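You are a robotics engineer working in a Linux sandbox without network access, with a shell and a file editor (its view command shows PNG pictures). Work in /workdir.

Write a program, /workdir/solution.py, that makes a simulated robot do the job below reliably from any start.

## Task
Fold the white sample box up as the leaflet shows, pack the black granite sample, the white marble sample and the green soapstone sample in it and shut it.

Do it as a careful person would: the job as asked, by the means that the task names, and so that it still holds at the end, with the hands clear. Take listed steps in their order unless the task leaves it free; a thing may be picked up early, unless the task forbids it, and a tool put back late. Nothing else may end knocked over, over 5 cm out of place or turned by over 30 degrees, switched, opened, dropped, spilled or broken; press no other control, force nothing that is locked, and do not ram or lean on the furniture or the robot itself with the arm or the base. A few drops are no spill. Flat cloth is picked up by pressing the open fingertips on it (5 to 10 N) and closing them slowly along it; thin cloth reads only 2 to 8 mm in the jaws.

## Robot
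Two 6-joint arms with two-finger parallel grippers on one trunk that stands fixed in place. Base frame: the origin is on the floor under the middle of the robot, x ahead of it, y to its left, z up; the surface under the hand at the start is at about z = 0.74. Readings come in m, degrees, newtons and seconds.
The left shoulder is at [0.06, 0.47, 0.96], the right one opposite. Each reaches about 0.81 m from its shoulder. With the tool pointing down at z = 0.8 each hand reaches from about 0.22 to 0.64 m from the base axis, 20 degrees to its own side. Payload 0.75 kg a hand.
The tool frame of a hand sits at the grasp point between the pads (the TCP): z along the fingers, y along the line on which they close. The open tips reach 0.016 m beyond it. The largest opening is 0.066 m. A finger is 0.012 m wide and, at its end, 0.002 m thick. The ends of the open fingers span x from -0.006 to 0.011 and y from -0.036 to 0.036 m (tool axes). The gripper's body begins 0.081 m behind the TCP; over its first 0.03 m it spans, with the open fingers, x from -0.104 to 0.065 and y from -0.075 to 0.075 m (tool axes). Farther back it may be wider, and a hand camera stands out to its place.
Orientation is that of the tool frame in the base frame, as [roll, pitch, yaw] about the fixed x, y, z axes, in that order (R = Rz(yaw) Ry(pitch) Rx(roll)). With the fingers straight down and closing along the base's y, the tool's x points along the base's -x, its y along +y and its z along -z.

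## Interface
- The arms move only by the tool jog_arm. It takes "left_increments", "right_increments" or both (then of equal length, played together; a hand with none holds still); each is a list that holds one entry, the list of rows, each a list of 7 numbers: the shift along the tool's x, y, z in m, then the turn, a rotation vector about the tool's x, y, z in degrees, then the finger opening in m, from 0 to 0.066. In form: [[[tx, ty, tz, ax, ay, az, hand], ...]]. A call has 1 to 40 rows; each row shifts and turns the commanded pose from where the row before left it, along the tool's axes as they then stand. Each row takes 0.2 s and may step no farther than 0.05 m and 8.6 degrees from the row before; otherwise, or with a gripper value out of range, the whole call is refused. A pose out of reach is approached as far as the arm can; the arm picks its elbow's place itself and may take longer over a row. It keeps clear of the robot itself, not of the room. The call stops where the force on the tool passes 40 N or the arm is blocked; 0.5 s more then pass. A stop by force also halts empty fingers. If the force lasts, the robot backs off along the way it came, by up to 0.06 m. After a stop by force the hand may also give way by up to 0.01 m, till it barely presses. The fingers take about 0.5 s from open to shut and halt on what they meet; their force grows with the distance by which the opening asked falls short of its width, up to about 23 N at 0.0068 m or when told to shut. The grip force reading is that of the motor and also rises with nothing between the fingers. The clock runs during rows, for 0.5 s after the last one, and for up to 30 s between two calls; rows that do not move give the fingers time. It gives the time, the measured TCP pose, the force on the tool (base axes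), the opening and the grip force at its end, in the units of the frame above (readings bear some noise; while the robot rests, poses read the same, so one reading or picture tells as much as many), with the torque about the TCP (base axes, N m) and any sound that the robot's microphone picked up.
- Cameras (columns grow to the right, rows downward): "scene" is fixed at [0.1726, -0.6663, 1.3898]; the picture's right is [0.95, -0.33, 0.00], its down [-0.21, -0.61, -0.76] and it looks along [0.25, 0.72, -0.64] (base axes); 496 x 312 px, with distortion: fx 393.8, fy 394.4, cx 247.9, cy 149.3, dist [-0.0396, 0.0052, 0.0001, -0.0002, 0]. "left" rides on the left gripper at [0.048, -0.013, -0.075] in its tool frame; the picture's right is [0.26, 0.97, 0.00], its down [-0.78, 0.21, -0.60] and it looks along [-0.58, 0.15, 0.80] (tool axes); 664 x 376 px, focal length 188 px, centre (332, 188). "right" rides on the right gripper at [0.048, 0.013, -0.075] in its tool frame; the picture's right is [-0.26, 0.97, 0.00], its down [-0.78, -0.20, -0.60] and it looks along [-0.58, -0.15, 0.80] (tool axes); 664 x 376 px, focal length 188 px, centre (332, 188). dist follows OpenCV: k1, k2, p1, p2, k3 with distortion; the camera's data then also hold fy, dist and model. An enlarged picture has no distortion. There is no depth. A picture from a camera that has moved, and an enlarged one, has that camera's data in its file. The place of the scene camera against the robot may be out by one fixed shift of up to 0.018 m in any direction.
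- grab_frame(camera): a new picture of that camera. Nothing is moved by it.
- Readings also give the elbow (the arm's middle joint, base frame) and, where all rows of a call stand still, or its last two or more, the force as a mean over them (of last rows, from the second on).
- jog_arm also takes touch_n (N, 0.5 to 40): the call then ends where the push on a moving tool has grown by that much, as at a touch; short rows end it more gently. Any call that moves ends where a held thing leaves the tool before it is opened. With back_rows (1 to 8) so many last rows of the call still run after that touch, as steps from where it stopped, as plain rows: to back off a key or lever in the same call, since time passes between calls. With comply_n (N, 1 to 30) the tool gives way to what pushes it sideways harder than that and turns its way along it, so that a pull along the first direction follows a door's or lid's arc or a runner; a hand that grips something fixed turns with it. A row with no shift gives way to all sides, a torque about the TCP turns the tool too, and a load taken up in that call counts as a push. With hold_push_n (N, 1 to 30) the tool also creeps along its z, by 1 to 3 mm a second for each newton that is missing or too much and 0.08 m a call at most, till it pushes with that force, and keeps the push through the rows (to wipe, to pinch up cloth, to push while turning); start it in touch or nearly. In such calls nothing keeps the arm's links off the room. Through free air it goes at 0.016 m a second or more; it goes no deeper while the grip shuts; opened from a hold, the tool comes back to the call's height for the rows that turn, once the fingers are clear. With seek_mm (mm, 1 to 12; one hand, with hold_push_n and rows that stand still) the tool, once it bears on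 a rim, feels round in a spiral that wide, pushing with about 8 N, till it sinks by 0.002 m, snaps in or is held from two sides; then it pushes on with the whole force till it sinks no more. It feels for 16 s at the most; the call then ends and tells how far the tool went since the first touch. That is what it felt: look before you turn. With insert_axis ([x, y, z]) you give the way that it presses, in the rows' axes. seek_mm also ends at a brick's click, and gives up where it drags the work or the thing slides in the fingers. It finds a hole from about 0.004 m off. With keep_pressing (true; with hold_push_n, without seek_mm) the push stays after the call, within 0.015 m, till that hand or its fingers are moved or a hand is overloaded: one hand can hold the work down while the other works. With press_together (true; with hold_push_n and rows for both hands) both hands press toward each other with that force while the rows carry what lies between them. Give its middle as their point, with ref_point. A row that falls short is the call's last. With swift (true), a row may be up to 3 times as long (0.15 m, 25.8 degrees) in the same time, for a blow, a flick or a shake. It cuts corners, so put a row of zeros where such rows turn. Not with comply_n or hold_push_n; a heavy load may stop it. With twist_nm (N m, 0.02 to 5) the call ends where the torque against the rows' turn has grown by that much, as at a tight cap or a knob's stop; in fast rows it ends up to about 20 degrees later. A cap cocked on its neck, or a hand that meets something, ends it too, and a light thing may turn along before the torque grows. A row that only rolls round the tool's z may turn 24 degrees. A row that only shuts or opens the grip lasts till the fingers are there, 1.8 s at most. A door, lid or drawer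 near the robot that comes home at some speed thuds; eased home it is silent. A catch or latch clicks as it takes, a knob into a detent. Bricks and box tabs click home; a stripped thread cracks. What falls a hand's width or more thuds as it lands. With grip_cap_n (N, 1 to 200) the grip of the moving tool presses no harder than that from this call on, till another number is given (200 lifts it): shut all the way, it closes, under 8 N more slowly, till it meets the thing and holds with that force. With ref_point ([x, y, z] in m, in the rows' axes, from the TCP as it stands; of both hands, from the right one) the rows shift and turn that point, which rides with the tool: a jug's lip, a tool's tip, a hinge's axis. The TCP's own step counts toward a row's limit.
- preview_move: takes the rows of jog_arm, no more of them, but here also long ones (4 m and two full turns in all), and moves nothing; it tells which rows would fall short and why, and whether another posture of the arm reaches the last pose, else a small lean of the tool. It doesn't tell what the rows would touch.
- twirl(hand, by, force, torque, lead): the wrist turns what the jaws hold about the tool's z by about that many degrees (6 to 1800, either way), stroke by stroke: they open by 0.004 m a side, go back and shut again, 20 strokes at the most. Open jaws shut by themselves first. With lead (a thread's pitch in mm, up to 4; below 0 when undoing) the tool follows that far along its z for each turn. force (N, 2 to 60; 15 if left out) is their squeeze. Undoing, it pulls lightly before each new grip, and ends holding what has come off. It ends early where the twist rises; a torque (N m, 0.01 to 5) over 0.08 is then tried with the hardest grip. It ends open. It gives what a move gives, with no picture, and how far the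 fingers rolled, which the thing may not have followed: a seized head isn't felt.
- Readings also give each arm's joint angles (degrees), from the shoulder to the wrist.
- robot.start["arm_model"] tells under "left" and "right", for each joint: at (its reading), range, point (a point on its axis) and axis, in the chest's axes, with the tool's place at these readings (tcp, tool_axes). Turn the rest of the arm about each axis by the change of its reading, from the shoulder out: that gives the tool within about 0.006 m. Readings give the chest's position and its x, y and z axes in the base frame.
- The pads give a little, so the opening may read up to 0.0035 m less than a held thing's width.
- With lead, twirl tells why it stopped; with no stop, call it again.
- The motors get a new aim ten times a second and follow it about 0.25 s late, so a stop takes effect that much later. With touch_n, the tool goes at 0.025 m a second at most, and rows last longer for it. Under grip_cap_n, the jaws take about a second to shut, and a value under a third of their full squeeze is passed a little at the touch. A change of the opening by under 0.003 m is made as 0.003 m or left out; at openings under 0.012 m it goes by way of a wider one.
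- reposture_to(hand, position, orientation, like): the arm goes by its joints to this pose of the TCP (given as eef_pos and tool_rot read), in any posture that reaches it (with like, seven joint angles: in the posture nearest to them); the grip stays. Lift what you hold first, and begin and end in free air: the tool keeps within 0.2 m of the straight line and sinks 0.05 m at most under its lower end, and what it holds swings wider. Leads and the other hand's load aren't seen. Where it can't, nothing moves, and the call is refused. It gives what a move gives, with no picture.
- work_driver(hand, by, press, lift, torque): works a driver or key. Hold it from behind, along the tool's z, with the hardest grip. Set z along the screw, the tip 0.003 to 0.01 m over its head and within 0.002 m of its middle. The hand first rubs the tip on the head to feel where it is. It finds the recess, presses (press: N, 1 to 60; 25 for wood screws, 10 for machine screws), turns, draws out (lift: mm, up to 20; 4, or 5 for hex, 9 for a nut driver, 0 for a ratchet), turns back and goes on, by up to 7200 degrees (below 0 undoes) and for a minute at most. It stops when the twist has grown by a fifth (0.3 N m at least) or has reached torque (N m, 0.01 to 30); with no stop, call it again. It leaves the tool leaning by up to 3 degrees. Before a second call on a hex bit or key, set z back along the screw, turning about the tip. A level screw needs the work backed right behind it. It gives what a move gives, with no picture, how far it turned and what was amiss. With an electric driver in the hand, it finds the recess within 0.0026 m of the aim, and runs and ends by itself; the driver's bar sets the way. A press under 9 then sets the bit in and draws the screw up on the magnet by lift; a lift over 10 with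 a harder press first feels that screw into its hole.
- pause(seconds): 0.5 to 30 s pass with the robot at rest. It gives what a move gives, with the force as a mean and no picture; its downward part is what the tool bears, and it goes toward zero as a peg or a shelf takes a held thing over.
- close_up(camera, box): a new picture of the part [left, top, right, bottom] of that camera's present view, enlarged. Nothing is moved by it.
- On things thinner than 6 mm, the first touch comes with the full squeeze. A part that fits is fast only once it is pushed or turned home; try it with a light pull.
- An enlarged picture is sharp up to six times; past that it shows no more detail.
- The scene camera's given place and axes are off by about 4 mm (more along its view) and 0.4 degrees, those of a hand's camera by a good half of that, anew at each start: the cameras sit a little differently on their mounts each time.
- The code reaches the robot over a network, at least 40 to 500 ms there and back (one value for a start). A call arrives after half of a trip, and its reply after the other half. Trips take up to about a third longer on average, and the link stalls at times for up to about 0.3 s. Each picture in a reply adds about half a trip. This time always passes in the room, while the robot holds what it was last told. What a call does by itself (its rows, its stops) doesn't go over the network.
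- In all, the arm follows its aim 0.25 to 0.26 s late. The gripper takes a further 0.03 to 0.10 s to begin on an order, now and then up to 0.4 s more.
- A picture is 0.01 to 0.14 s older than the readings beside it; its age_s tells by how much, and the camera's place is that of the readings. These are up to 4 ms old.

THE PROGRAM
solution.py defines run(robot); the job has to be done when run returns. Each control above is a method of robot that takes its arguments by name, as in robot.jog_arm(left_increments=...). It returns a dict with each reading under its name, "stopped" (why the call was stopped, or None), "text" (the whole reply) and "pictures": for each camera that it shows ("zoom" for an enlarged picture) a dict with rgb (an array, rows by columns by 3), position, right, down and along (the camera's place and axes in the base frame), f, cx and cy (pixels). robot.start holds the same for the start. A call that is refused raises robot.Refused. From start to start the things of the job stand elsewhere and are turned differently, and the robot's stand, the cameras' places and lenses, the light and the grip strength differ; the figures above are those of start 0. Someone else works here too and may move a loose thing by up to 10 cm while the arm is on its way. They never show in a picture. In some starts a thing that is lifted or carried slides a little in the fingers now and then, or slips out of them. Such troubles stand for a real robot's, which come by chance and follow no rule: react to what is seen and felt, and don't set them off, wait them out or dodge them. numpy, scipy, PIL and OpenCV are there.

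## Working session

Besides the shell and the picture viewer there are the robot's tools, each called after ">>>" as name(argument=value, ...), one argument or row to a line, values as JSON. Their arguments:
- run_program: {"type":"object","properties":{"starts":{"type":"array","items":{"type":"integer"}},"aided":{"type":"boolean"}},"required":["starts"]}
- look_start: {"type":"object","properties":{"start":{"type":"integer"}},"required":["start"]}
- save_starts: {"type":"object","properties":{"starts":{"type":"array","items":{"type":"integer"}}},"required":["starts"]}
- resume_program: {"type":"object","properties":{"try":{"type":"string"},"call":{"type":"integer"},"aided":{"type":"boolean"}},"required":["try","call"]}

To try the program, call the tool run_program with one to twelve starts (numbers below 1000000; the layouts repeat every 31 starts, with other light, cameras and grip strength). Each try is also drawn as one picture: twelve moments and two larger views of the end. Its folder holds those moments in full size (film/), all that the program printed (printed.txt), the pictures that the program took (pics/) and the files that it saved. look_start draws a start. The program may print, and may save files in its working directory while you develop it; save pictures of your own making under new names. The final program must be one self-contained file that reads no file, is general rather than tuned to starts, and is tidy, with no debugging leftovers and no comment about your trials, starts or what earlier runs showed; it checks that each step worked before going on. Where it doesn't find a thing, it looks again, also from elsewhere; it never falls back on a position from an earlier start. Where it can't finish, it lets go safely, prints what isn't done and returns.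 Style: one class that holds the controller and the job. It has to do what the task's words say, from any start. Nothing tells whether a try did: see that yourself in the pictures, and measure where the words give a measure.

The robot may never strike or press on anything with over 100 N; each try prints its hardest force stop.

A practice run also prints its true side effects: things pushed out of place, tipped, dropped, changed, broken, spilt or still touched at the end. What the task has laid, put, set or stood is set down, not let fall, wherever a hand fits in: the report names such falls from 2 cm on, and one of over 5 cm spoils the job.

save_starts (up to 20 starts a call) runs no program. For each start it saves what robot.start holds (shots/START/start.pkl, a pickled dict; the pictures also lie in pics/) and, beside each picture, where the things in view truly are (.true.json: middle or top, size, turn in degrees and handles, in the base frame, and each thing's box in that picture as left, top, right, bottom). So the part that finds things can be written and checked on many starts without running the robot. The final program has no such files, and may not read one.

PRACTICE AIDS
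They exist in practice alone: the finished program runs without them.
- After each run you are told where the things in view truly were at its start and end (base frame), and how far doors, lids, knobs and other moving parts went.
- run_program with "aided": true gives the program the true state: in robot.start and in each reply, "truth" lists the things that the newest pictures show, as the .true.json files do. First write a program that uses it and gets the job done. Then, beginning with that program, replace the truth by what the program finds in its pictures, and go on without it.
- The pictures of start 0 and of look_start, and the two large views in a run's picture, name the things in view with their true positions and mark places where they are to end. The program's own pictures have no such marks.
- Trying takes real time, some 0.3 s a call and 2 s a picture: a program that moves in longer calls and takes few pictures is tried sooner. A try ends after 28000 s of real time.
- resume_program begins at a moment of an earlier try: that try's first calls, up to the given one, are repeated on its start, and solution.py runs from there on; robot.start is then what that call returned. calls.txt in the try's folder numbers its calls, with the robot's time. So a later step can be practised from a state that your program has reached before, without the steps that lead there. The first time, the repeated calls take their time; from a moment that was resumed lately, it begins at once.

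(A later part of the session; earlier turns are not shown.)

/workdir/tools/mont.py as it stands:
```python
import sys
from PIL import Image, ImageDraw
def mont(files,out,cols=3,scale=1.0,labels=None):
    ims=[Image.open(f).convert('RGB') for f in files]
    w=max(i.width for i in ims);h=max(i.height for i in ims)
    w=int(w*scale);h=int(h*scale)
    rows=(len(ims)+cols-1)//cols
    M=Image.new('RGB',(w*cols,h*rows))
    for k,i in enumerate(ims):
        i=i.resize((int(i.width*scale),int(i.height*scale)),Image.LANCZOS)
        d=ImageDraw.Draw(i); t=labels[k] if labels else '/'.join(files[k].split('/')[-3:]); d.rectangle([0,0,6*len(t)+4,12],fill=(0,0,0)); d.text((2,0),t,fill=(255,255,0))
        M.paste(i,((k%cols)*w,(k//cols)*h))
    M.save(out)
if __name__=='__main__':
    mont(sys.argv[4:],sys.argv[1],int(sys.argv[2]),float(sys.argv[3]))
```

View /workdir/view/a.png

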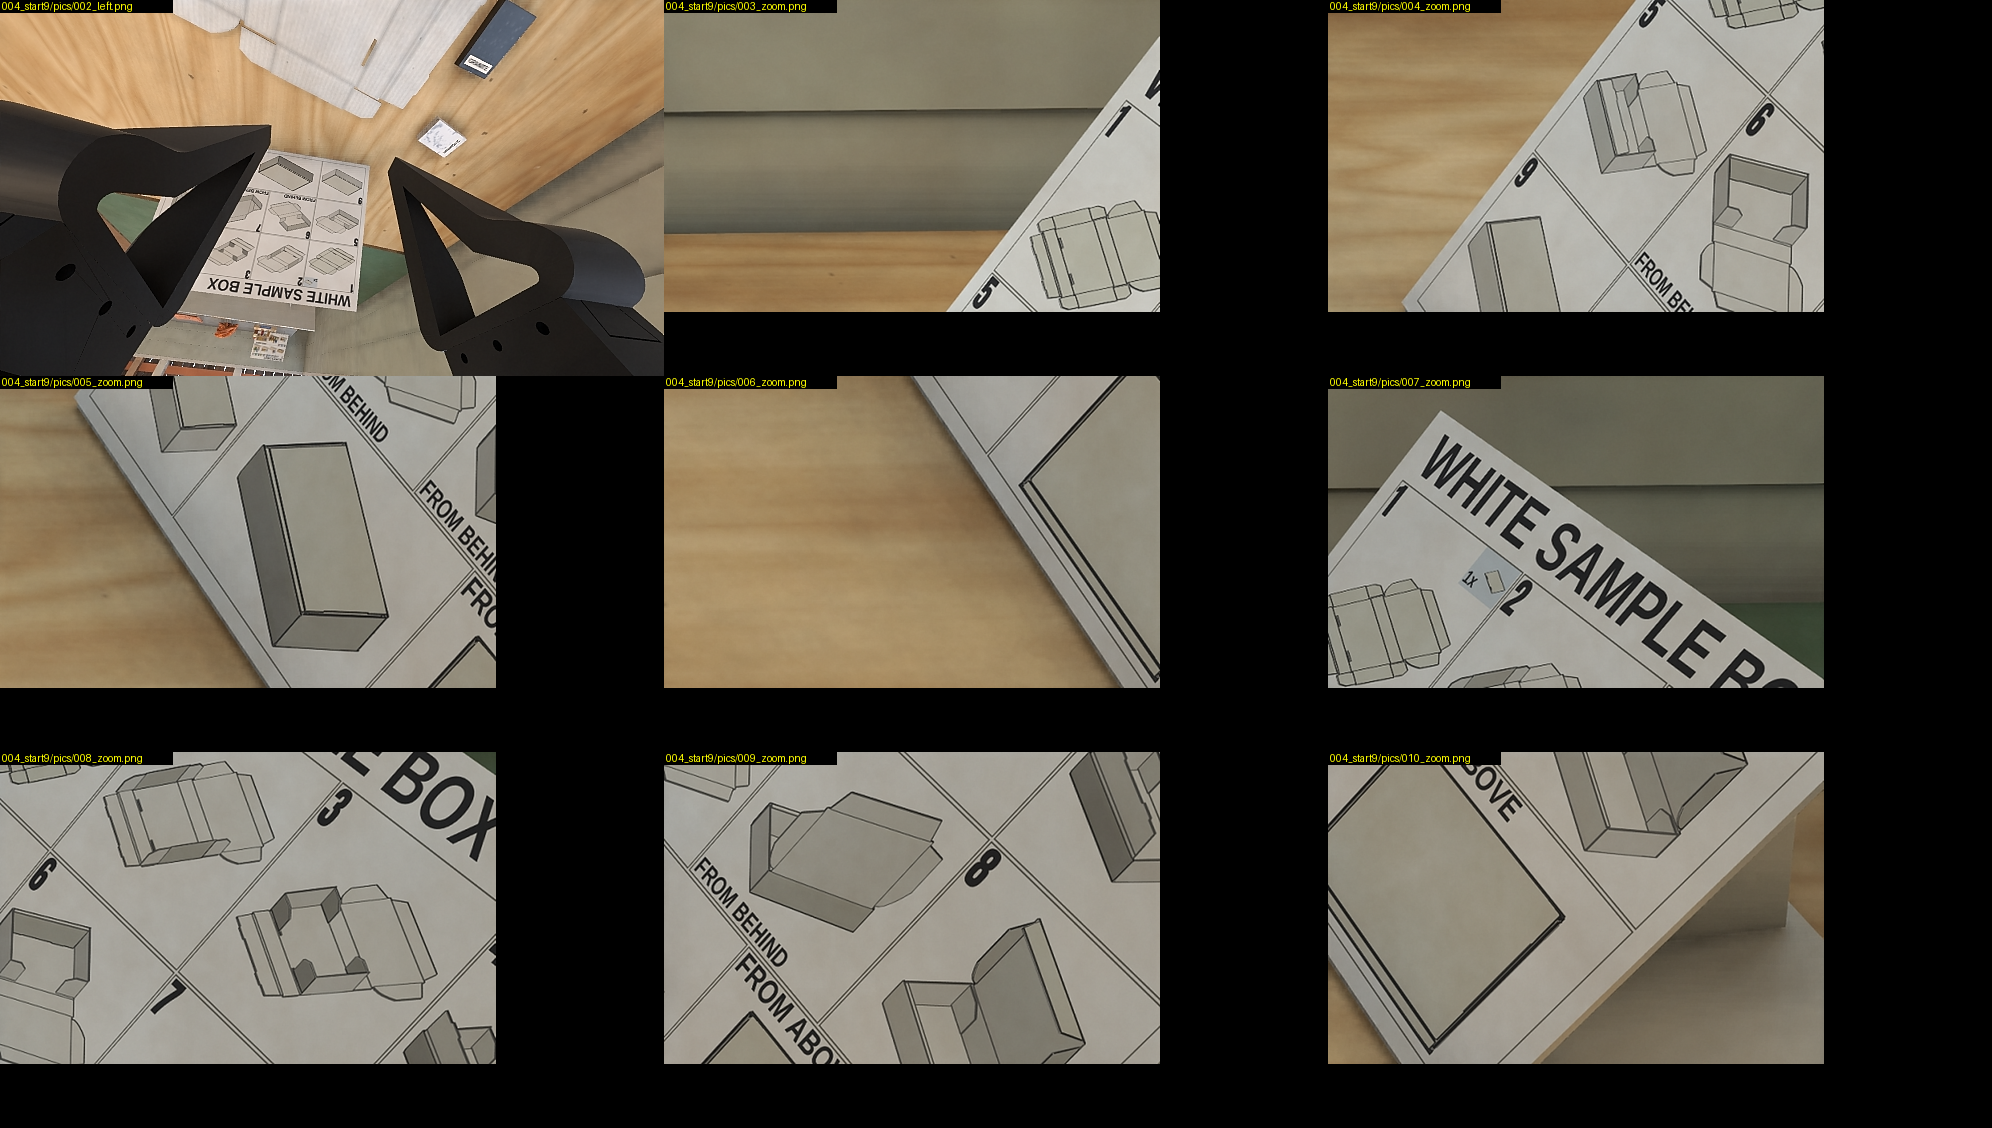

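```bash
cd /workdir; cat > solution.py <<'E'
import numpy as np, cv2
from scipy.spatial.transform import Rotation as R
def pose(r,h): return np.array(r[h+'_eef_pos']),R.from_euler('xyz',r[h+'_tool_rot'],degrees=True)
def rows(p0,r0,p1,r1,g):
    rv=(r0.inv()*r1).as_rotvec()
    n=int(max(1,np.ceil(np.linalg.norm(p1-p0)/0.03),np.ceil(np.degrees(np.linalg.norm(rv))/8)))
    out=[]
    for i in range(n):
        ri=r0*R.from_rotvec(rv*i/n)
        out.append(list(ri.inv().apply((p1-p0)/n))+list(np.degrees(rv/n))+[g])
    return out
def run(robot):
    p,q=pose(robot.start,'left')
    r=robot.jog_arm(left_increments=[rows(p,q,np.array([0.55,0.2,1.08]),R.from_euler('xyz',[180,50,180],degrees=True),0.066)])
    r=robot.grab_frame(camera='left')
    for x in (170,260,350):
      for y in (0,55,110):
        robot.close_up(camera='left',box=[x,y,x+130,y+74])
E
```

```text
(no output)
```

>>> run_program(
  starts=[9],
)

```text
start 9: the program ran to its end; ended at 4 s after 11 calls; force stops 0; side effects: none; picture: runs/005_start9/film.png
truly, at the start (base frame, m): white sample box middle [0.417, 0.181, 0.741], turned 170.0 degrees; black granite sample middle [0.429, 0.393, 0.749], turned 86.0 degrees; white sample box inside top [0.417, 0.179, 0.743], turned 170.0 degrees; white marble sample middle [0.576, 0.423, 0.749], turned 166.0 degrees; green soapstone sample middle [0.381, -0.205, 0.749], turned 68.0 degrees; white sample box right lid wing middle [0.263, 0.019, 0.741], turned to 0.0 degrees (shut 90.0, open 0.0); white sample box right back ear middle [0.269, 0.111, 0.741], turned to 0.0 degrees (shut 90.0, open 0.0); white sample box lid middle [0.386, 0.0, 0.741], turned to -0.0 degrees (shut 90.0, open 0.0); white sample box back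 wall middle [0.401, 0.088, 0.741], turned to -0.0 degrees (shut 90.0, open 0.0); white sample box lid flap middle [0.372, -0.083, 0.741], turned to 0.0 degrees (shut 90.0, open 0.0); white sample box right side middle [0.285, 0.204, 0.741], turned to 0.0 degrees (shut 90.0, open 0.0); white sample box inner wall middle [0.441, 0.324, 0.741], turned to 0.0 degrees (shut 90.0, open 0.0); white sample box wall top middle [0.437, 0.3, 0.741], turned to -0.0 degrees (shut 90.0, open 0.0); white sample box front wall middle [0.433, 0.274, 0.741], turned to -0.0 degrees (shut 90.0, open 0.0); white sample box left lid wing middle [0.508, -0.023, 0.741], turned to 0.0 degrees (shut 90.0, open 0.0); white sample box right front ear middle [0.301, 0.299, 0.741], turned to -0.0 degrees (shut 90.0, open 0.0)
truly, at the end (base frame, m): white sample box middle [0.417, 0.181, 0.741], turned 170.0 degrees; black granite sample middle [0.429, 0.393, 0.749], turned 86.0 degrees; white sample box inside top [0.417, 0.179, 0.743], turned 170.0 degrees; white marble sample middle [0.576, 0.423, 0.749], turned 166.0 degrees; green soapstone sample middle [0.381, -0.205, 0.749], turned 68.0 degrees; white sample box right lid wing middle [0.263, 0.019, 0.741], turned to 0.0 degrees (shut 90.0, open 0.0); white sample box right back ear middle [0.269, 0.111, 0.741], turned to 0.0 degrees (shut 90.0, open 0.0); white sample box lid middle [0.386, 0.0, 0.741], turned to -0.0 degrees (shut 90.0, open 0.0); white sample box back wall middle [0.401, 0.088, 0.741], turned to -0.0 degrees (shut 90.0, open 0.0); white sample box lid flap middle [0.372, -0.083, 0.741], turned to 0.0 degrees (shut 90.0, open 0.0); white sample box right side middle [0.285, 0.204, 0.741], turned to 0.0 degrees (shut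 90.0, open 0.0); white sample box left lid wing middle [0.508, -0.023, 0.741], turned to 0.0 degrees (shut 90.0, open 0.0); white sample box left back ear middle [0.533, 0.066, 0.741], turned to 0.0 degrees (shut 90.0, open 0.0); white sample box left side middle [0.549, 0.158, 0.741], turned to 0.0 degrees (shut 90.0, open 0.0); white sample box left front ear middle [0.565, 0.254, 0.741], turned to -0.0 degrees (shut 90.0, open 0.0); white sample box right front ear middle [0.301, 0.299, 0.741], turned to -0.0 degrees (shut 90.0, open 0.0)
truly, parts that move: white sample box right lid wing turns from 90 (shut) to 0 (open) degrees: 0 at the start, 0 to 0 on the way, 0 at the end; white sample box right back ear turns from 90 (shut) to 0 (open) degrees: 0 at the start, 0 to 0 on the way, 0 at the end; white sample box lid turns from 90 (shut) to 0 (open) degrees: -0 at the start, -0 to -0 on the way, -0 at the end; white sample box back wall turns from 90 (shut) to 0 (open) degrees: -0 at the start, -0 to -0 on the way, -0 at the end; white sample box lid flap turns from 90 (shut) to 0 (open) degrees: 0 at the start, 0 to 0 on the way, 0 at the end; white sample box right side turns from 90 (shut) to 0 (open) degrees: 0 at the start, 0 to 0 on the way, 0 at the end; white sample box inner wall turns from 90 (shut) to 0 (open) degrees: 0 at the start, 0 to 0 on the way, 0 at the end; white sample box wall top turns from 90 (shut) to 0 (open) degrees: -0 at the start, -0 to -0 on the way, -0 at the end
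```

```bash
cd /workdir; d=$(ls -d runs/* | tail -1); echo $d; python3 - <<E
import glob,json,cv2,numpy as np
fs=sorted(glob.glob('$d/pics/0*_zoom.png'))
print(open(fs[0][:-3]+'json').read())
ref=json.load(open('$d/pics/002_left.json'))
print(ref)
S=5;W,H=320*S,190*S
u,v=np.meshgrid(np.arange(W)/S+165,np.arange(H)/S)
D=np.array(ref['along'])+((u-332)/188)[...,None]*np.array(ref['right'])+((v-188)/188)[...,None]*np.array(ref['down'])
M=np.zeros((H,W,3),np.uint8)
for f in fs:
    c=json.load(open(f[:-3]+'json'));im=cv2.imread(f)
    z=D@np.array(c['along']);x=D@np.array(c['right'])/z*c['f']+c['cx'];y=D@np.array(c['down'])/z*c['f']+c['cy']
    ok=(x>1)&(y>1)&(x<im.shape[1]-2)&(y<im.shape[0]-2)
    M[ok]=cv2.remap(im,x.astype('f4'),y.astype('f4'),1)[ok]
cv2.imwrite('view/a.png',M[::-1,::-1])
E
```

```text
runs/005_start9
{"position": [0.4611, 0.1901, 1.0878], "right": [-0.1684, 0.9679, -0.1864], "down": [0.0468, 0.1967, 0.9793], "along": [0.9847, 0.1561, -0.0785], "f": 955.3, "cx": 824.9, "cy": 955.2, "age_s": 0.038}
{'position': [0.4607, 0.1906, 1.0876], 'right': [-0.1687, 0.9677, -0.1875], 'down': [0.0488, 0.1983, 0.979], 'along': [0.9844, 0.156, -0.0806], 'f': 188.0, 'cx': 332.0, 'cy': 188.0, 'age_s': 0.055}
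```

View /workdir/view/a.png

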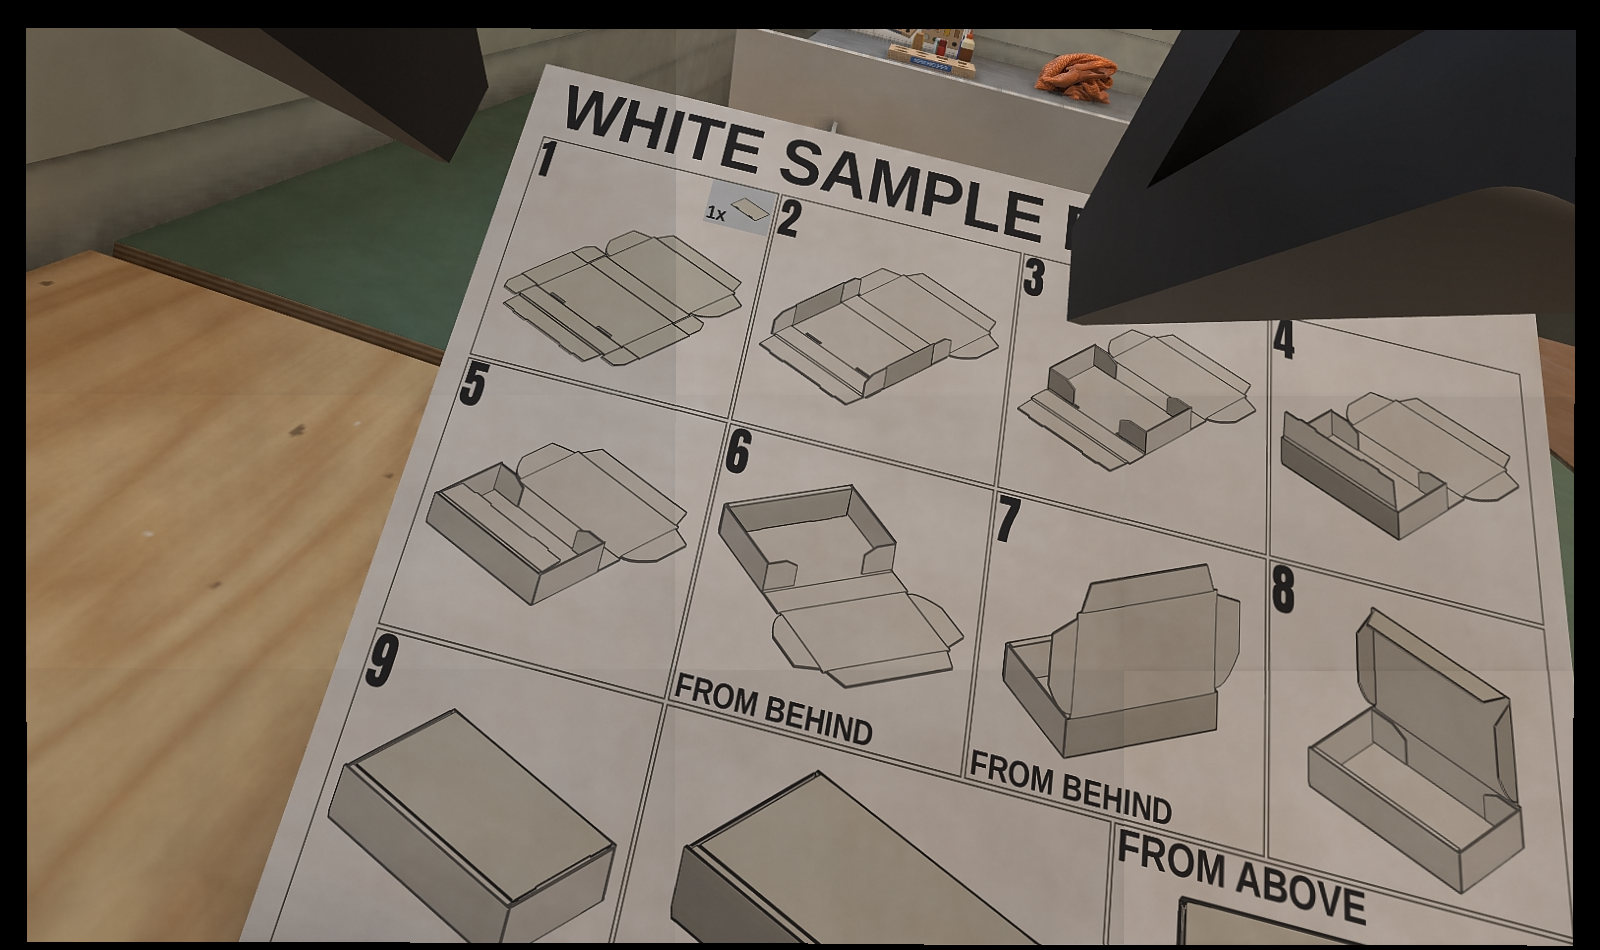

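```bash
cd /workdir; cat > solution.py <<'E'
import numpy as np, cv2, pickle
from scipy.spatial.transform import Rotation as R
def pose(r,h): return np.array(r[h+'_eef_pos']),R.from_euler('xyz',r[h+'_tool_rot'],degrees=True)
def rows(p0,r0,p1,r1,g):
    rv=(r0.inv()*r1).as_rotvec()
    n=int(max(1,np.ceil(np.linalg.norm(p1-p0)/0.03),np.ceil(np.degrees(np.linalg.norm(rv))/8)))
    out=[]
    for i in range(n):
        ri=r0*R.from_rotvec(rv*i/n)
        out.append(list(ri.inv().apply((p1-p0)/n))+list(np.degrees(rv/n))+[g])
    return out
def run(robot):
    D=R.from_euler('xyz',[180,0,180],degrees=True)
    p,q=pose(robot.start,'left')
    r=robot.jog_arm(left_increments=[rows(p,q,np.array([0.35,0.5,1.0]),D,0.066)])
    p,q=pose(robot.start,'right')
    r=robot.jog_arm(right_increments=[rows(p,q,np.array([0.35,-0.5,1.0]),D,0.0)])
    r=robot.grab_frame(camera='right')
    r=robot.grab_frame(camera='scene')
    c=r['pictures']['scene']
    for X in (0.31,0.39,0.47):
      for Y in (-0.19,-0.04,0.12):
        d=np.array([X,Y,0.74])-c['position']
        u=d@c['right']/(d@c['along'])*c['f']+c['cx'];v=d@c['down']/(d@c['along'])*c['f']+c['cy']
        robot.close_up(camera='scene',box=[int(u-41),int(v-26),int(u+42),int(v+26)])
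E
```

```text
(no output)
```

>>> run_program(
  starts=[16],
)

```text
start 16: the program ran to its end; ended at 10 s after 13 calls; force stops 0; side effects: none; picture: runs/006_start16/film.png
truly, at the start (base frame, m): white sample box middle [0.394, 0.033, 0.741], turned -159.0 degrees; black granite sample middle [0.345, 0.404, 0.749], turned 104.0 degrees; white sample box inside top [0.394, 0.031, 0.743], turned -159.0 degrees; white marble sample middle [0.469, 0.374, 0.749], turned -72.0 degrees; green soapstone sample middle [0.505, -0.401, 0.749], turned -116.0 degrees; white sample box right back ear middle [0.302, -0.102, 0.741], turned to 0.0 degrees (shut 90.0, open 0.0); white sample box back wall middle [0.427, -0.055, 0.741], turned to -0.0 degrees (shut 90.0, open 0.0); white sample box right side middle [0.268, -0.015, 0.741], turned to 0.0 degrees (shut 90.0, open 0.0); white sample box right lid wing middle [0.344, -0.185, 0.741], turned to 0.0 degrees (shut 90.0, open 0.0); white sample box lid middle [0.459, -0.139, 0.741], turned to -0.0 degrees (shut 90.0, open 0.0); white sample box right front ear middle [0.234, 0.076, 0.741], turned to -0.0 degrees (shut 90.0, open 0.0); white sample box front wall middle [0.36, 0.121, 0.741], turned to -0.0 degrees (shut 90.0, open 0.0); white sample box inner wall middle [0.342, 0.169, 0.741], turned to 0.0 degrees (shut 90.0, open 0.0); white sample box left front ear middle [0.485, 0.171, 0.741], turned to -0.0 degrees (shut 90.0, open 0.0); white sample box wall top middle [0.351, 0.145, 0.741], turned to -0.0 degrees (shut 90.0, open 0.0); white sample box lid flap middle [0.489, -0.218, 0.741], turned to 0.0 degrees (shut 90.0, open 0.0)
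truly, at the end (base frame, m): white sample box middle [0.394, 0.033, 0.741], turned -159.0 degrees; black granite sample middle [0.345, 0.404, 0.749], turned 104.0 degrees; white sample box inside top [0.394, 0.031, 0.743], turned -159.0 degrees; white marble sample middle [0.469, 0.374, 0.749], turned -72.0 degrees; green soapstone sample middle [0.505, -0.401, 0.749], turned -116.0 degrees; white sample box right lid wing middle [0.344, -0.185, 0.741], turned to 0.0 degrees (shut 90.0, open 0.0); white sample box lid flap middle [0.489, -0.218, 0.741], turned to 0.0 degrees (shut 90.0, open 0.0); white sample box inner wall middle [0.342, 0.169, 0.741], turned to 0.0 degrees (shut 90.0, open 0.0); white sample box wall top middle [0.351, 0.145, 0.741], turned to -0.0 degrees (shut 90.0, open 0.0); white sample box left front ear middle [0.485, 0.171, 0.741], turned to -0.0 degrees (shut 90.0, open 0.0)
truly, parts that move: white sample box right back ear turns from 90 (shut) to 0 (open) degrees: 0 at the start, 0 to 0 on the way, 0 at the end; white sample box back wall turns from 90 (shut) to 0 (open) degrees: -0 at the start, -0 to -0 on the way, -0 at the end; white sample box right side turns from 90 (shut) to 0 (open) degrees: 0 at the start, 0 to 0 on the way, 0 at the end; white sample box right lid wing turns from 90 (shut) to 0 (open) degrees: 0 at the start, 0 to 0 on the way, 0 at the end; white sample box lid turns from 90 (shut) to 0 (open) degrees: -0 at the start, -0 to -0 on the way, -0 at the end; white sample box right front ear turns from 90 (shut) to 0 (open) degrees: -0 at the start, -0 to -0 on the way, -0 at the end; white sample box front wall turns from 90 (shut) to 0 (open) degrees: -0 at the start, -0 to -0 on the way, -0 at the end;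 white sample box inner wall turns from 90 (shut) to 0 (open) degrees: 0 at the start, 0 to 0 on the way, 0 at the end
```

```bash
cd /workdir; d=$(ls -d runs/* | tail -1); echo $d; python3 - <<E
import glob,json,cv2,numpy as np
fs=sorted(glob.glob('$d/pics/0*_zoom.png'))
S=3000;x0,y0=-0.18,0.31;W,H=int(0.36*S),int(0.50*S)
x,y=np.meshgrid(np.arange(W)/S+x0,y0-np.arange(H)/S)
a=np.radians(-159)
P=np.stack([0.394+x*np.cos(a)-y*np.sin(a),0.033+x*np.sin(a)+y*np.cos(a),0*x+0.743],-1)
M=np.zeros((H,W,3),np.uint8)
for f in fs:
    c=json.load(open(f[:-3]+'json'));im=cv2.imread(f)
    D=P-np.array(c['position'])
    z=D@np.array(c['along']);u=D@np.array(c['right'])/z*c['f']+c['cx'];v=D@np.array(c['down'])/z*c['f']+c['cy']
    ok=(u>1)&(v>1)&(u<im.shape[1]-2)&(v<im.shape[0]-2)
    M[ok]=cv2.remap(im,u.astype('f4'),v.astype('f4'),2)[ok]
cv2.imwrite('view/blank_top.png',M)
# pivots in the box frame, averaged over starts
import collections
A=collections.defaultdict(list)
for s in range(31):
    T={}
    for c in ['scene','left','right']:
        for t in json.load(open(f'shots/{s}/pics/000_{c}.true.json'))['things']: T[t['name']]=t
    b=T['white sample box'];a=np.radians(b['yaw']);Rm=np.array([[np.cos(a),np.sin(a),0],[-np.sin(a),np.cos(a),0],[0,0,1]])
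    for n,t in T.items():
        if 'pivot' in t:
            for k in ('pivot','centre','handles'):
                if k in t: A[n[17:],k].append(Rm@(np.array(t[k]).ravel()-b['centre'])*1000)
for k in sorted(A): print(k,len(A[k]),np.mean(A[k],0).round(1),np.std(A[k],0).round(1))
E
```

```text
runs/006_start16
('back wall', 'centre') 31 [-0.2 94.3  0. ] [0.7 0.4 0. ]
('back wall', 'pivot') 31 [-0.2 71.6  0. ] [0.5 0.3 0. ]
('front wall', 'centre') 30 [ -0.1 -94.2   0. ] [0.6 0.4 0. ]
('front wall', 'pivot') 30 [  0.1 -71.6   0. ] [0.5 0.4 0. ]
('inner wall', 'centre') 27 [   0.2 -145.5    0. ] [0.8 0.4 0. ]
('inner wall', 'handles') 27 [ 1.000e-01 -1.596e+02  0.000e+00] [0.8 0.4 0. ]
('inner wall', 'pivot') 27 [   0.  -123.4    0. ] [0.7 0.3 0. ]
('left back ear', 'centre') 13 [-134.3   93.2    0. ] [0.7 0.7 0. ]
('left back ear', 'handles') 13 [-125.2  112.4    0. ] [0.7 0.7 0. ]
('left back ear', 'pivot') 13 [-135.1   67.9    0. ] [0.5 0.9 0. ]
('left front ear', 'centre') 20 [-133.9  -97.     0. ] [0.6 0.8 0. ]
('left front ear', 'handles') 20 [-124.7 -119.2    0. ] [0.6 0.8 0. ]
('left front ear', 'pivot') 20 [-134.7  -68.2    0. ] [0.4 0.9 0. ]
('left lid wing', 'centre') 15 [-124.4  186.     0. ] [1.2 0.9 0. ]
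('left lid wing', 'handles') 15 [-136.5  196.2    0. ] [1.2 0.8 0. ]
('left lid wing', 'pivot') 15 [-107.5  183.4    0. ] [1.2 0.7 0. ]
('left side', 'centre') 12 [-134.2   -0.3    0. ] [0.3 0.8 0. ]
('left side', 'pivot') 12 [-111.6   -0.2    0. ] [0.4 0.8 0. ]
('lid', 'centre') 31 [ -0.4 183.3   0. ] [1.1 0.4 0. ]
('lid', 'pivot') 31 [ -0.3 116.6   0. ] [0.7 0.4 0. ]
('lid flap', 'centre') 26 [ -0.7 268.    0. ] [1.5 0.3 0. ]
('lid flap', 'handles') 26 [ -0.7 278.7   0. ] [1.5 0.4 0. ]
('lid flap', 'pivot') 26 [ -0.5 249.8   0. ] [1.4 0.4 0. ]
('right back ear', 'centre') 28 [133.6  94.    0. ] [0.7 0.8 0. ]
('right back ear', 'handles') 28 [129.5 113.    0. ] [0.7 0.9 0. ]
('right back ear', 'pivot') 28 [134.6  68.4   0. ] [0.6 0.8 0. ]
('right front ear', 'centre') 22 [133.9 -96.7   0. ] [0.5 0.7 0. ]
('right front ear', 'handles') 22 [ 129.6 -119.     0. ] [0.6 0.7 0. ]
('right front ear', 'pivot') 22 [134.6 -68.1   0. ] [0.5 0.8 0. ]
('right lid wing', 'centre') 28 [123.5 186.3   0. ] [1.2 0.8 0. ]
('right lid wing', 'handles') 28 [135.6 196.7   0. ] [1.2 0.9 0. ]
('right lid wing', 'pivot') 28 [106.6 183.7   0. ] [1.1 0.7 0. ]
('right side', 'centre') 26 [134.1   0.2   0. ] [0.4 0.9 0. ]
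('right side', 'pivot') 26 [1.113e+02 1.000e-01 0.000e+00] [0.4 0.7 0. ]
('wall top', 'centre') 30 [   0.  -120.2    0. ] [0.7 0.3 0. ]
('wall top', 'pivot') 30 [-1.000e-01 -1.165e+02  0.000e+00] [0.7 0.4 0. ]
```

View /workdir/view/blank_top.png

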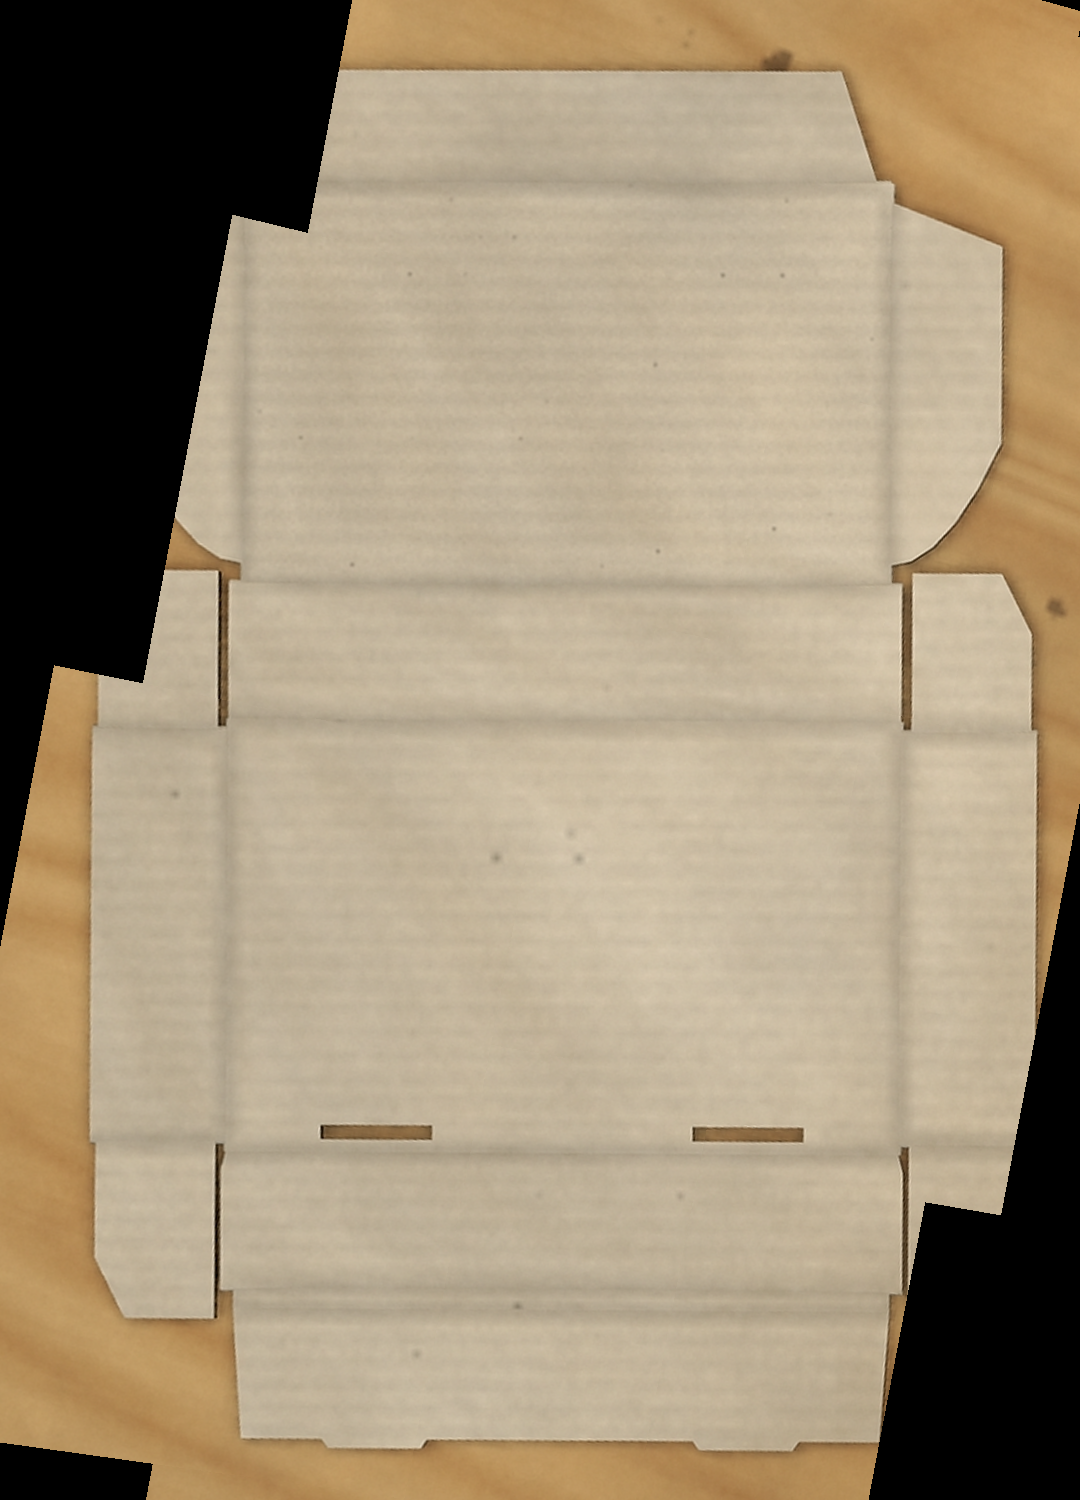

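```bash
cd /workdir
cat > tools/kin.py <<'E'
import numpy as np
from scipy.spatial.transform import Rotation as Rot
J=[0,1,3,4,5,6]
def T(R=None,p=None):
    M=np.eye(4)
    if R is not None: M[:3,:3]=R
    if p is not None: M[:3,3]=p
    return M
def rv(v): return Rot.from_rotvec(v).as_matrix()
def read(r,h): return T(Rot.from_euler('xyz',r[h+'_tool_rot'],degrees=True).as_matrix(),r[h+'_eef_pos'])
class Arm:
    def __init__(s,m):
        s.q0=np.radians(m['at'])[J]; s.pt=np.array(m['point'])[J]+[0,0,0.96]; s.ax=np.array(m['axis'])[J]; s.ax/=np.linalg.norm(s.ax,axis=1)[:,None]
        s.lim=np.radians(m['range'])[J]
        s.T0=T(Rot.from_matrix(np.array(m['tool_axes']).T).as_matrix(),np.array(m['tcp'])+[0,0,0.96])
    def chain(s,q):
        M=np.eye(4);P=[];A=[]
        for i in range(6):
            P.append(M[:3,:3]@s.pt[i]+M[:3,3]);A.append(M[:3,:3]@s.ax[i])
            R=rv(s.ax[i]*(q[i]-s.q0[i]));M=M@T(R,s.pt[i]-R@s.pt[i])
        return M@s.T0,np.array(P),np.array(A)
    def fk(s,q): return s.chain(q)[0]
    def ik(s,G,q,n=40):
        q=np.array(q,float)
        for _ in range(n):
            M,P,A=s.chain(q)
            e=np.r_[G[:3,3]-M[:3,3],0.2*Rot.from_matrix(G[:3,:3]@M[:3,:3].T).as_rotvec()]
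            if np.linalg.norm(e)<1e-6: break
            Jm=np.r_[np.cross(A,M[:3,3]-P).T,0.2*A.T]
            d=np.linalg.solve(Jm.T@Jm+1e-5*np.eye(6),Jm.T@e); d*=min(1,0.4/max(abs(d).max(),1e-9))
            q=np.clip(q+d,s.lim[:,0],s.lim[:,1])
        return q,np.linalg.norm(e)
def rows(A,B,g,step=0.03,ang=8):
    v=Rot.from_matrix(A[:3,:3].T@B[:3,:3]).as_rotvec();d=B[:3,3]-A[:3,3]
    n=int(max(1,np.ceil(np.linalg.norm(d)/step),np.ceil(np.degrees(np.linalg.norm(v))/ang)))
    return [[*((A[:3,:3]@rv(v*i/n)).T@d/n),*np.degrees(v/n),g] for i in range(n)]
E
cat > tools/e1.py <<'E'
import pickle
def run(robot):
    rng=np.random.default_rng(1)
    b=[t for t in robot.start['truth'] if t['name']=='white sample box'][0]
    a=np.radians(b['yaw']);c=np.array(b['centre'])+0.03*np.array([-np.sin(a),np.cos(a),0])
    D=np.diag([-1.,1,-1]);log=[];r=robot.start
    cmd={h:read(r,h) for h in ('left','right')}
    def go(h,G,g=0.066):
        nonlocal r
        rr=rows(cmd[h],G,g)+[[0]*6+[g]]
        r=robot.jog_arm(**{h+'_increments':[rr]});cmd[h]=G
    for h,o,sg in (('left','right',1),('right','left',-1)):
        go(o,T(D,[0.33,-0.5*sg,1.0]))
        arm=Arm(robot.start['arm_model'][h]);n=0
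        while n<22:
            yaw=np.radians(rng.uniform(-100,100)-sg*40)
            R=rv(np.r_[rng.uniform(-.45,.45,2),0])@rv([0,0,yaw])@D
            cam=R@np.array([-0.1,0,1.]);d=rng.uniform(0.07,0.2)
            p=c+np.r_[rng.uniform(-.05,.05),rng.uniform(-.1,.1),0]-cam/-cam[2]*d
            G=T(R,p);q,e=arm.ik(G,np.radians(r[h+'_joint angles'])[J])
            if e>1e-4 or (q-arm.lim[:,0]).min()<.1 or (arm.lim[:,1]-q).min()<.1 or abs(q[3])>1.2 or p[0]>0.47 or p[0]<0.29: continue
            go(h,G,0.066 if n%3==0 else 0.0 if n%3==1 else 0.03);n+=1
            r1=r
            r=robot.grab_frame(camera=h)
            log.append(dict(h=h,G=G,r={k:v for k,v in r1.items() if k!='truth'},r2={k:v for k,v in r.items() if k!='truth'}))
            if r1['stopped']: print(r1['text'])
    pickle.dump((robot.start,log),open('log.pkl','wb'))
E
cat tools/kin.py tools/e1.py > solution.py
```

```text
(no output)
```

>>> run_program(
  starts=[16],
  aided=true,
)

```text
start 16: the program crashed; ended at 7 s after 3 calls; force stops 0; side effects: none; picture: runs/007_start16/film.png
truly, at the start (base frame, m): white sample box middle [0.394, 0.033, 0.741], turned -159.0 degrees; black granite sample middle [0.345, 0.404, 0.749], turned 104.0 degrees; white sample box inside top [0.394, 0.031, 0.743], turned -159.0 degrees; white marble sample middle [0.469, 0.374, 0.749], turned -72.0 degrees; green soapstone sample middle [0.505, -0.401, 0.749], turned -116.0 degrees; white sample box right back ear middle [0.302, -0.102, 0.741], turned to 0.0 degrees (shut 90.0, open 0.0); white sample box back wall middle [0.427, -0.055, 0.741], turned to -0.0 degrees (shut 90.0, open 0.0); white sample box right side middle [0.268, -0.015, 0.741], turned to 0.0 degrees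 (shut 90.0, open 0.0); white sample box right lid wing middle [0.344, -0.185, 0.741], turned to 0.0 degrees (shut 90.0, open 0.0); white sample box lid middle [0.459, -0.139, 0.741], turned to -0.0 degrees (shut 90.0, open 0.0); white sample box right front ear middle [0.234, 0.076, 0.741], turned to -0.0 degrees (shut 90.0, open 0.0); white sample box front wall middle [0.36, 0.121, 0.741], turned to -0.0 degrees (shut 90.0, open 0.0); white sample box inner wall middle [0.342, 0.169, 0.741], turned to 0.0 degrees (shut 90.0, open 0.0); white sample box left front ear middle [0.485, 0.171, 0.741], turned to -0.0 degrees (shut 90.0, open 0.0); white sample box wall top middle [0.351, 0.145, 0.741], turned to -0.0 degrees (shut 90.0, open 0.0); white sample box lid flap middle [0.489, -0.218, 0.741], turned to 0.0 degrees (shut 90.0, open 0.0)
truly, at the end (base frame, m): white sample box middle [0.394, 0.033, 0.741], turned -159.0 degrees; black granite sample middle [0.345, 0.404, 0.749], turned 104.0 degrees; white sample box inside top [0.394, 0.031, 0.743], turned -159.0 degrees; white marble sample middle [0.469, 0.374, 0.749], turned -72.0 degrees; green soapstone sample middle [0.505, -0.401, 0.749], turned -116.0 degrees; white sample box back wall middle [0.427, -0.055, 0.741], turned to -0.0 degrees (shut 90.0, open 0.0); white sample box left side middle [0.519, 0.08, 0.741], turned to 0.0 degrees (shut 90.0, open 0.0); white sample box front wall middle [0.36, 0.121, 0.741], turned to -0.0 degrees (shut 90.0, open 0.0); white sample box left back ear middle [0.552, -0.007, 0.741], turned to 0.0 degrees (shut 90.0, open 0.0); white sample box wall top middle [0.351, 0.145, 0.741], turned to -0.0 degrees (shut 90.0, open 0.0); white sample box left front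 ear middle [0.485, 0.171, 0.741], turned to -0.0 degrees (shut 90.0, open 0.0); white sample box lid middle [0.459, -0.139, 0.741], turned to -0.0 degrees (shut 90.0, open 0.0); white sample box right side middle [0.268, -0.015, 0.741], turned to 0.0 degrees (shut 90.0, open 0.0); white sample box inner wall middle [0.342, 0.169, 0.741], turned to 0.0 degrees (shut 90.0, open 0.0); white sample box right back ear middle [0.302, -0.102, 0.741], turned to 0.0 degrees (shut 90.0, open 0.0); white sample box left lid wing middle [0.576, -0.097, 0.741], turned to 0.0 degrees (shut 90.0, open 0.0)
truly, parts that move: white sample box right back ear turns from 90 (shut) to 0 (open) degrees: 0 at the start, 0 to 0 on the way, 0 at the end; white sample box back wall turns from 90 (shut) to 0 (open) degrees: -0 at the start, -0 to -0 on the way, -0 at the end; white sample box right side turns from 90 (shut) to 0 (open) degrees: 0 at the start, 0 to 0 on the way, 0 at the end; white sample box right lid wing turns from 90 (shut) to 0 (open) degrees: 0 at the start, 0 to 0 on the way, 0 at the end; white sample box lid turns from 90 (shut) to 0 (open) degrees: -0 at the start, -0 to -0 on the way, -0 at the end; white sample box right front ear turns from 90 (shut) to 0 (open) degrees: -0 at the start, -0 to -0 on the way, -0 at the end; white sample box front wall turns from 90 (shut) to 0 (open) degrees: -0 at the start, -0 to -0 on the way, -0 at the end; white sample box inner wall turns from 90 (shut) to 0 (open) degrees: 0 at the start, 0 to 0 on the way, 0 at the end
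Traceback (most recent call last):
  File "solution.py", line 56, in run
    G=T(R,p);q,e=arm.ik(G,np.radians(r[h+'_joint angles'])[J])
                                     ~^^^^^^^^^^^^^^^^^^^
KeyError: 'left_joint angles'
```

```bash
cd /workdir; d=$(ls -d runs/* | tail -1); ls $d; python3 - <<E
import sys,pickle;sys.path.insert(0,'tools')
from kin import *
np.set_printoptions(precision=1,suppress=True,linewidth=200)
st,log=pickle.load(open('$d/log.pkl','rb'))
print(log[0]['r']['text']);print(log[0]['r'].keys());print(log[0]['r2'].keys())
for L in log[:12]+log[22:30]:
    h=L['h'];M=read(L['r'],h);G=L['G'];arm=Arm(st['arm_model'][h]);q=np.radians(L['r'][h+'_joint angles'])[J];F=arm.fk(q)
    print(h[0],(M[:3,3]-G[:3,3])*1000,np.degrees(Rot.from_matrix(M[:3,:3]@G[:3,:3].T).as_rotvec()),'dq',np.degrees(q-arm.ik(G,q)[0]),'fk',(F[:3,3]-M[:3,3])*1000,L['r'][h+'_wrist_force'])
E
python3 tools/mont.py view/a.png 3 0.8 $(ls $d/pics/0*_left.png | sed -n 2,10p)
```

```text
calls.txt
film
film.png
pics
printed.txt
solution.pyTraceback (most recent call last):
  File "<stdin>", line 4, in <module>
FileNotFoundError: [Errno 2] No such file or directory: 'runs/007_start16/log.pkl'
```

View /workdir/view/a.png

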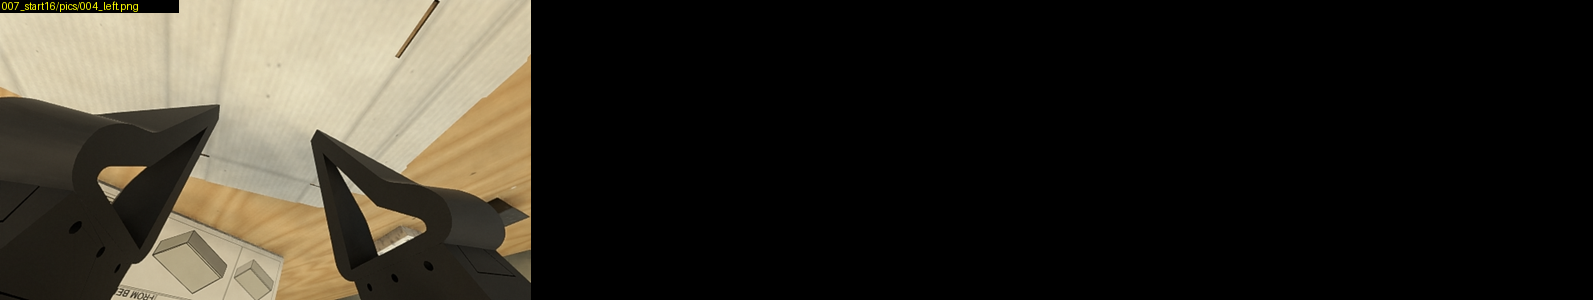

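```bash
cd /workdir; python3 - <<'E'
s=open('tools/e1.py').read()
s=s.replace("r=robot.grab_frame(camera=h)","r2=robot.grab_frame(camera=h)").replace("r2={k:v for k,v in r.items()","r2={k:v for k,v in r2.items()")
open('tools/e1.py','w').write(s)
E
cat tools/kin.py tools/e1.py > solution.py
```

```text
(no output)
```

>>> run_program(
  starts=[16],
  aided=true,
)

```text
start 16: the program ran to its end; ended at 153 s after 90 calls; force stops 0; side effects: none; picture: runs/008_start16/film.png
truly, at the start (base frame, m): white sample box middle [0.394, 0.033, 0.741], turned -159.0 degrees; black granite sample middle [0.345, 0.404, 0.749], turned 104.0 degrees; white sample box inside top [0.394, 0.031, 0.743], turned -159.0 degrees; white marble sample middle [0.469, 0.374, 0.749], turned -72.0 degrees; green soapstone sample middle [0.505, -0.401, 0.749], turned -116.0 degrees; white sample box right back ear middle [0.302, -0.102, 0.741], turned to 0.0 degrees (shut 90.0, open 0.0); white sample box back wall middle [0.427, -0.055, 0.741], turned to -0.0 degrees (shut 90.0, open 0.0); white sample box right side middle [0.268, -0.015, 0.741], turned to 0.0 degrees (shut 90.0, open 0.0); white sample box right lid wing middle [0.344, -0.185, 0.741], turned to 0.0 degrees (shut 90.0, open 0.0); white sample box lid middle [0.459, -0.139, 0.741], turned to -0.0 degrees (shut 90.0, open 0.0); white sample box right front ear middle [0.234, 0.076, 0.741], turned to -0.0 degrees (shut 90.0, open 0.0); white sample box front wall middle [0.36, 0.121, 0.741], turned to -0.0 degrees (shut 90.0, open 0.0); white sample box inner wall middle [0.342, 0.169, 0.741], turned to 0.0 degrees (shut 90.0, open 0.0); white sample box left front ear middle [0.485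, 0.171, 0.741], turned to -0.0 degrees (shut 90.0, open 0.0); white sample box wall top middle [0.351, 0.145, 0.741], turned to -0.0 degrees (shut 90.0, open 0.0); white sample box lid flap middle [0.489, -0.218, 0.741], turned to 0.0 degrees (shut 90.0, open 0.0)
truly, at the end (base frame, m): white sample box middle [0.394, 0.033, 0.741], turned -159.0 degrees; black granite sample middle [0.345, 0.404, 0.749], turned 104.0 degrees; white sample box inside top [0.394, 0.031, 0.743], turned -159.0 degrees; white marble sample middle [0.469, 0.374, 0.749], turned -72.0 degrees; green soapstone sample middle [0.505, -0.401, 0.749], turned -116.0 degrees; white sample box back wall middle [0.427, -0.055, 0.741], turned to -0.0 degrees (shut 90.0, open 0.0); white sample box right back ear middle [0.302, -0.102, 0.741], turned to 0.0 degrees (shut 90.0, open 0.0); white sample box lid middle [0.459, -0.139, 0.741], turned to -0.0 degrees (shut 90.0, open 0.0); white sample box right lid wing middle [0.344, -0.185, 0.741], turned to 0.0 degrees (shut 90.0, open 0.0); white sample box right side middle [0.268, -0.015, 0.741], turned to 0.0 degrees (shut 90.0, open 0.0); white sample box lid flap middle [0.489, -0.218, 0.741], turned to 0.0 degrees (shut 90.0, open 0.0); white sample box left back ear middle [0.552, -0.007, 0.741], turned to 0.0 degrees (shut 90.0, open 0.0); white sample box front wall middle [0.36, 0.121, 0.741], turned to -0.0 degrees (shut 90.0, open 0.0); white sample box left lid wing middle [0.576, -0.097, 0.741], turned to 0.0 degrees (shut 90.0, open 0.0); white sample box right front ear middle [0.234, 0.076, 0.741], turned to -0.0 degrees (shut 90.0, open 0.0); white sample box left side middle [0.519, 0.08, 0.741], turned to 0.0 degrees (shut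 90.0, open 0.0)
truly, parts that move: white sample box right back ear turns from 90 (shut) to 0 (open) degrees: 0 at the start, 0 to 0 on the way, 0 at the end; white sample box back wall turns from 90 (shut) to 0 (open) degrees: -0 at the start, -0 to -0 on the way, -0 at the end; white sample box right side turns from 90 (shut) to 0 (open) degrees: 0 at the start, 0 to 0 on the way, 0 at the end; white sample box right lid wing turns from 90 (shut) to 0 (open) degrees: 0 at the start, 0 to 0 on the way, 0 at the end; white sample box lid turns from 90 (shut) to 0 (open) degrees: -0 at the start, -0 to -0 on the way, -0 at the end; white sample box right front ear turns from 90 (shut) to 0 (open) degrees: -0 at the start, -0 to -0 on the way, -0 at the end; white sample box front wall turns from 90 (shut) to 0 (open) degrees: -0 at the start, -0 to -0 on the way, -0 at the end; white sample box inner wall turns from 90 (shut) to 0 (open) degrees: 0 at the start, 0 to 0 on the way, 0 at the end
```

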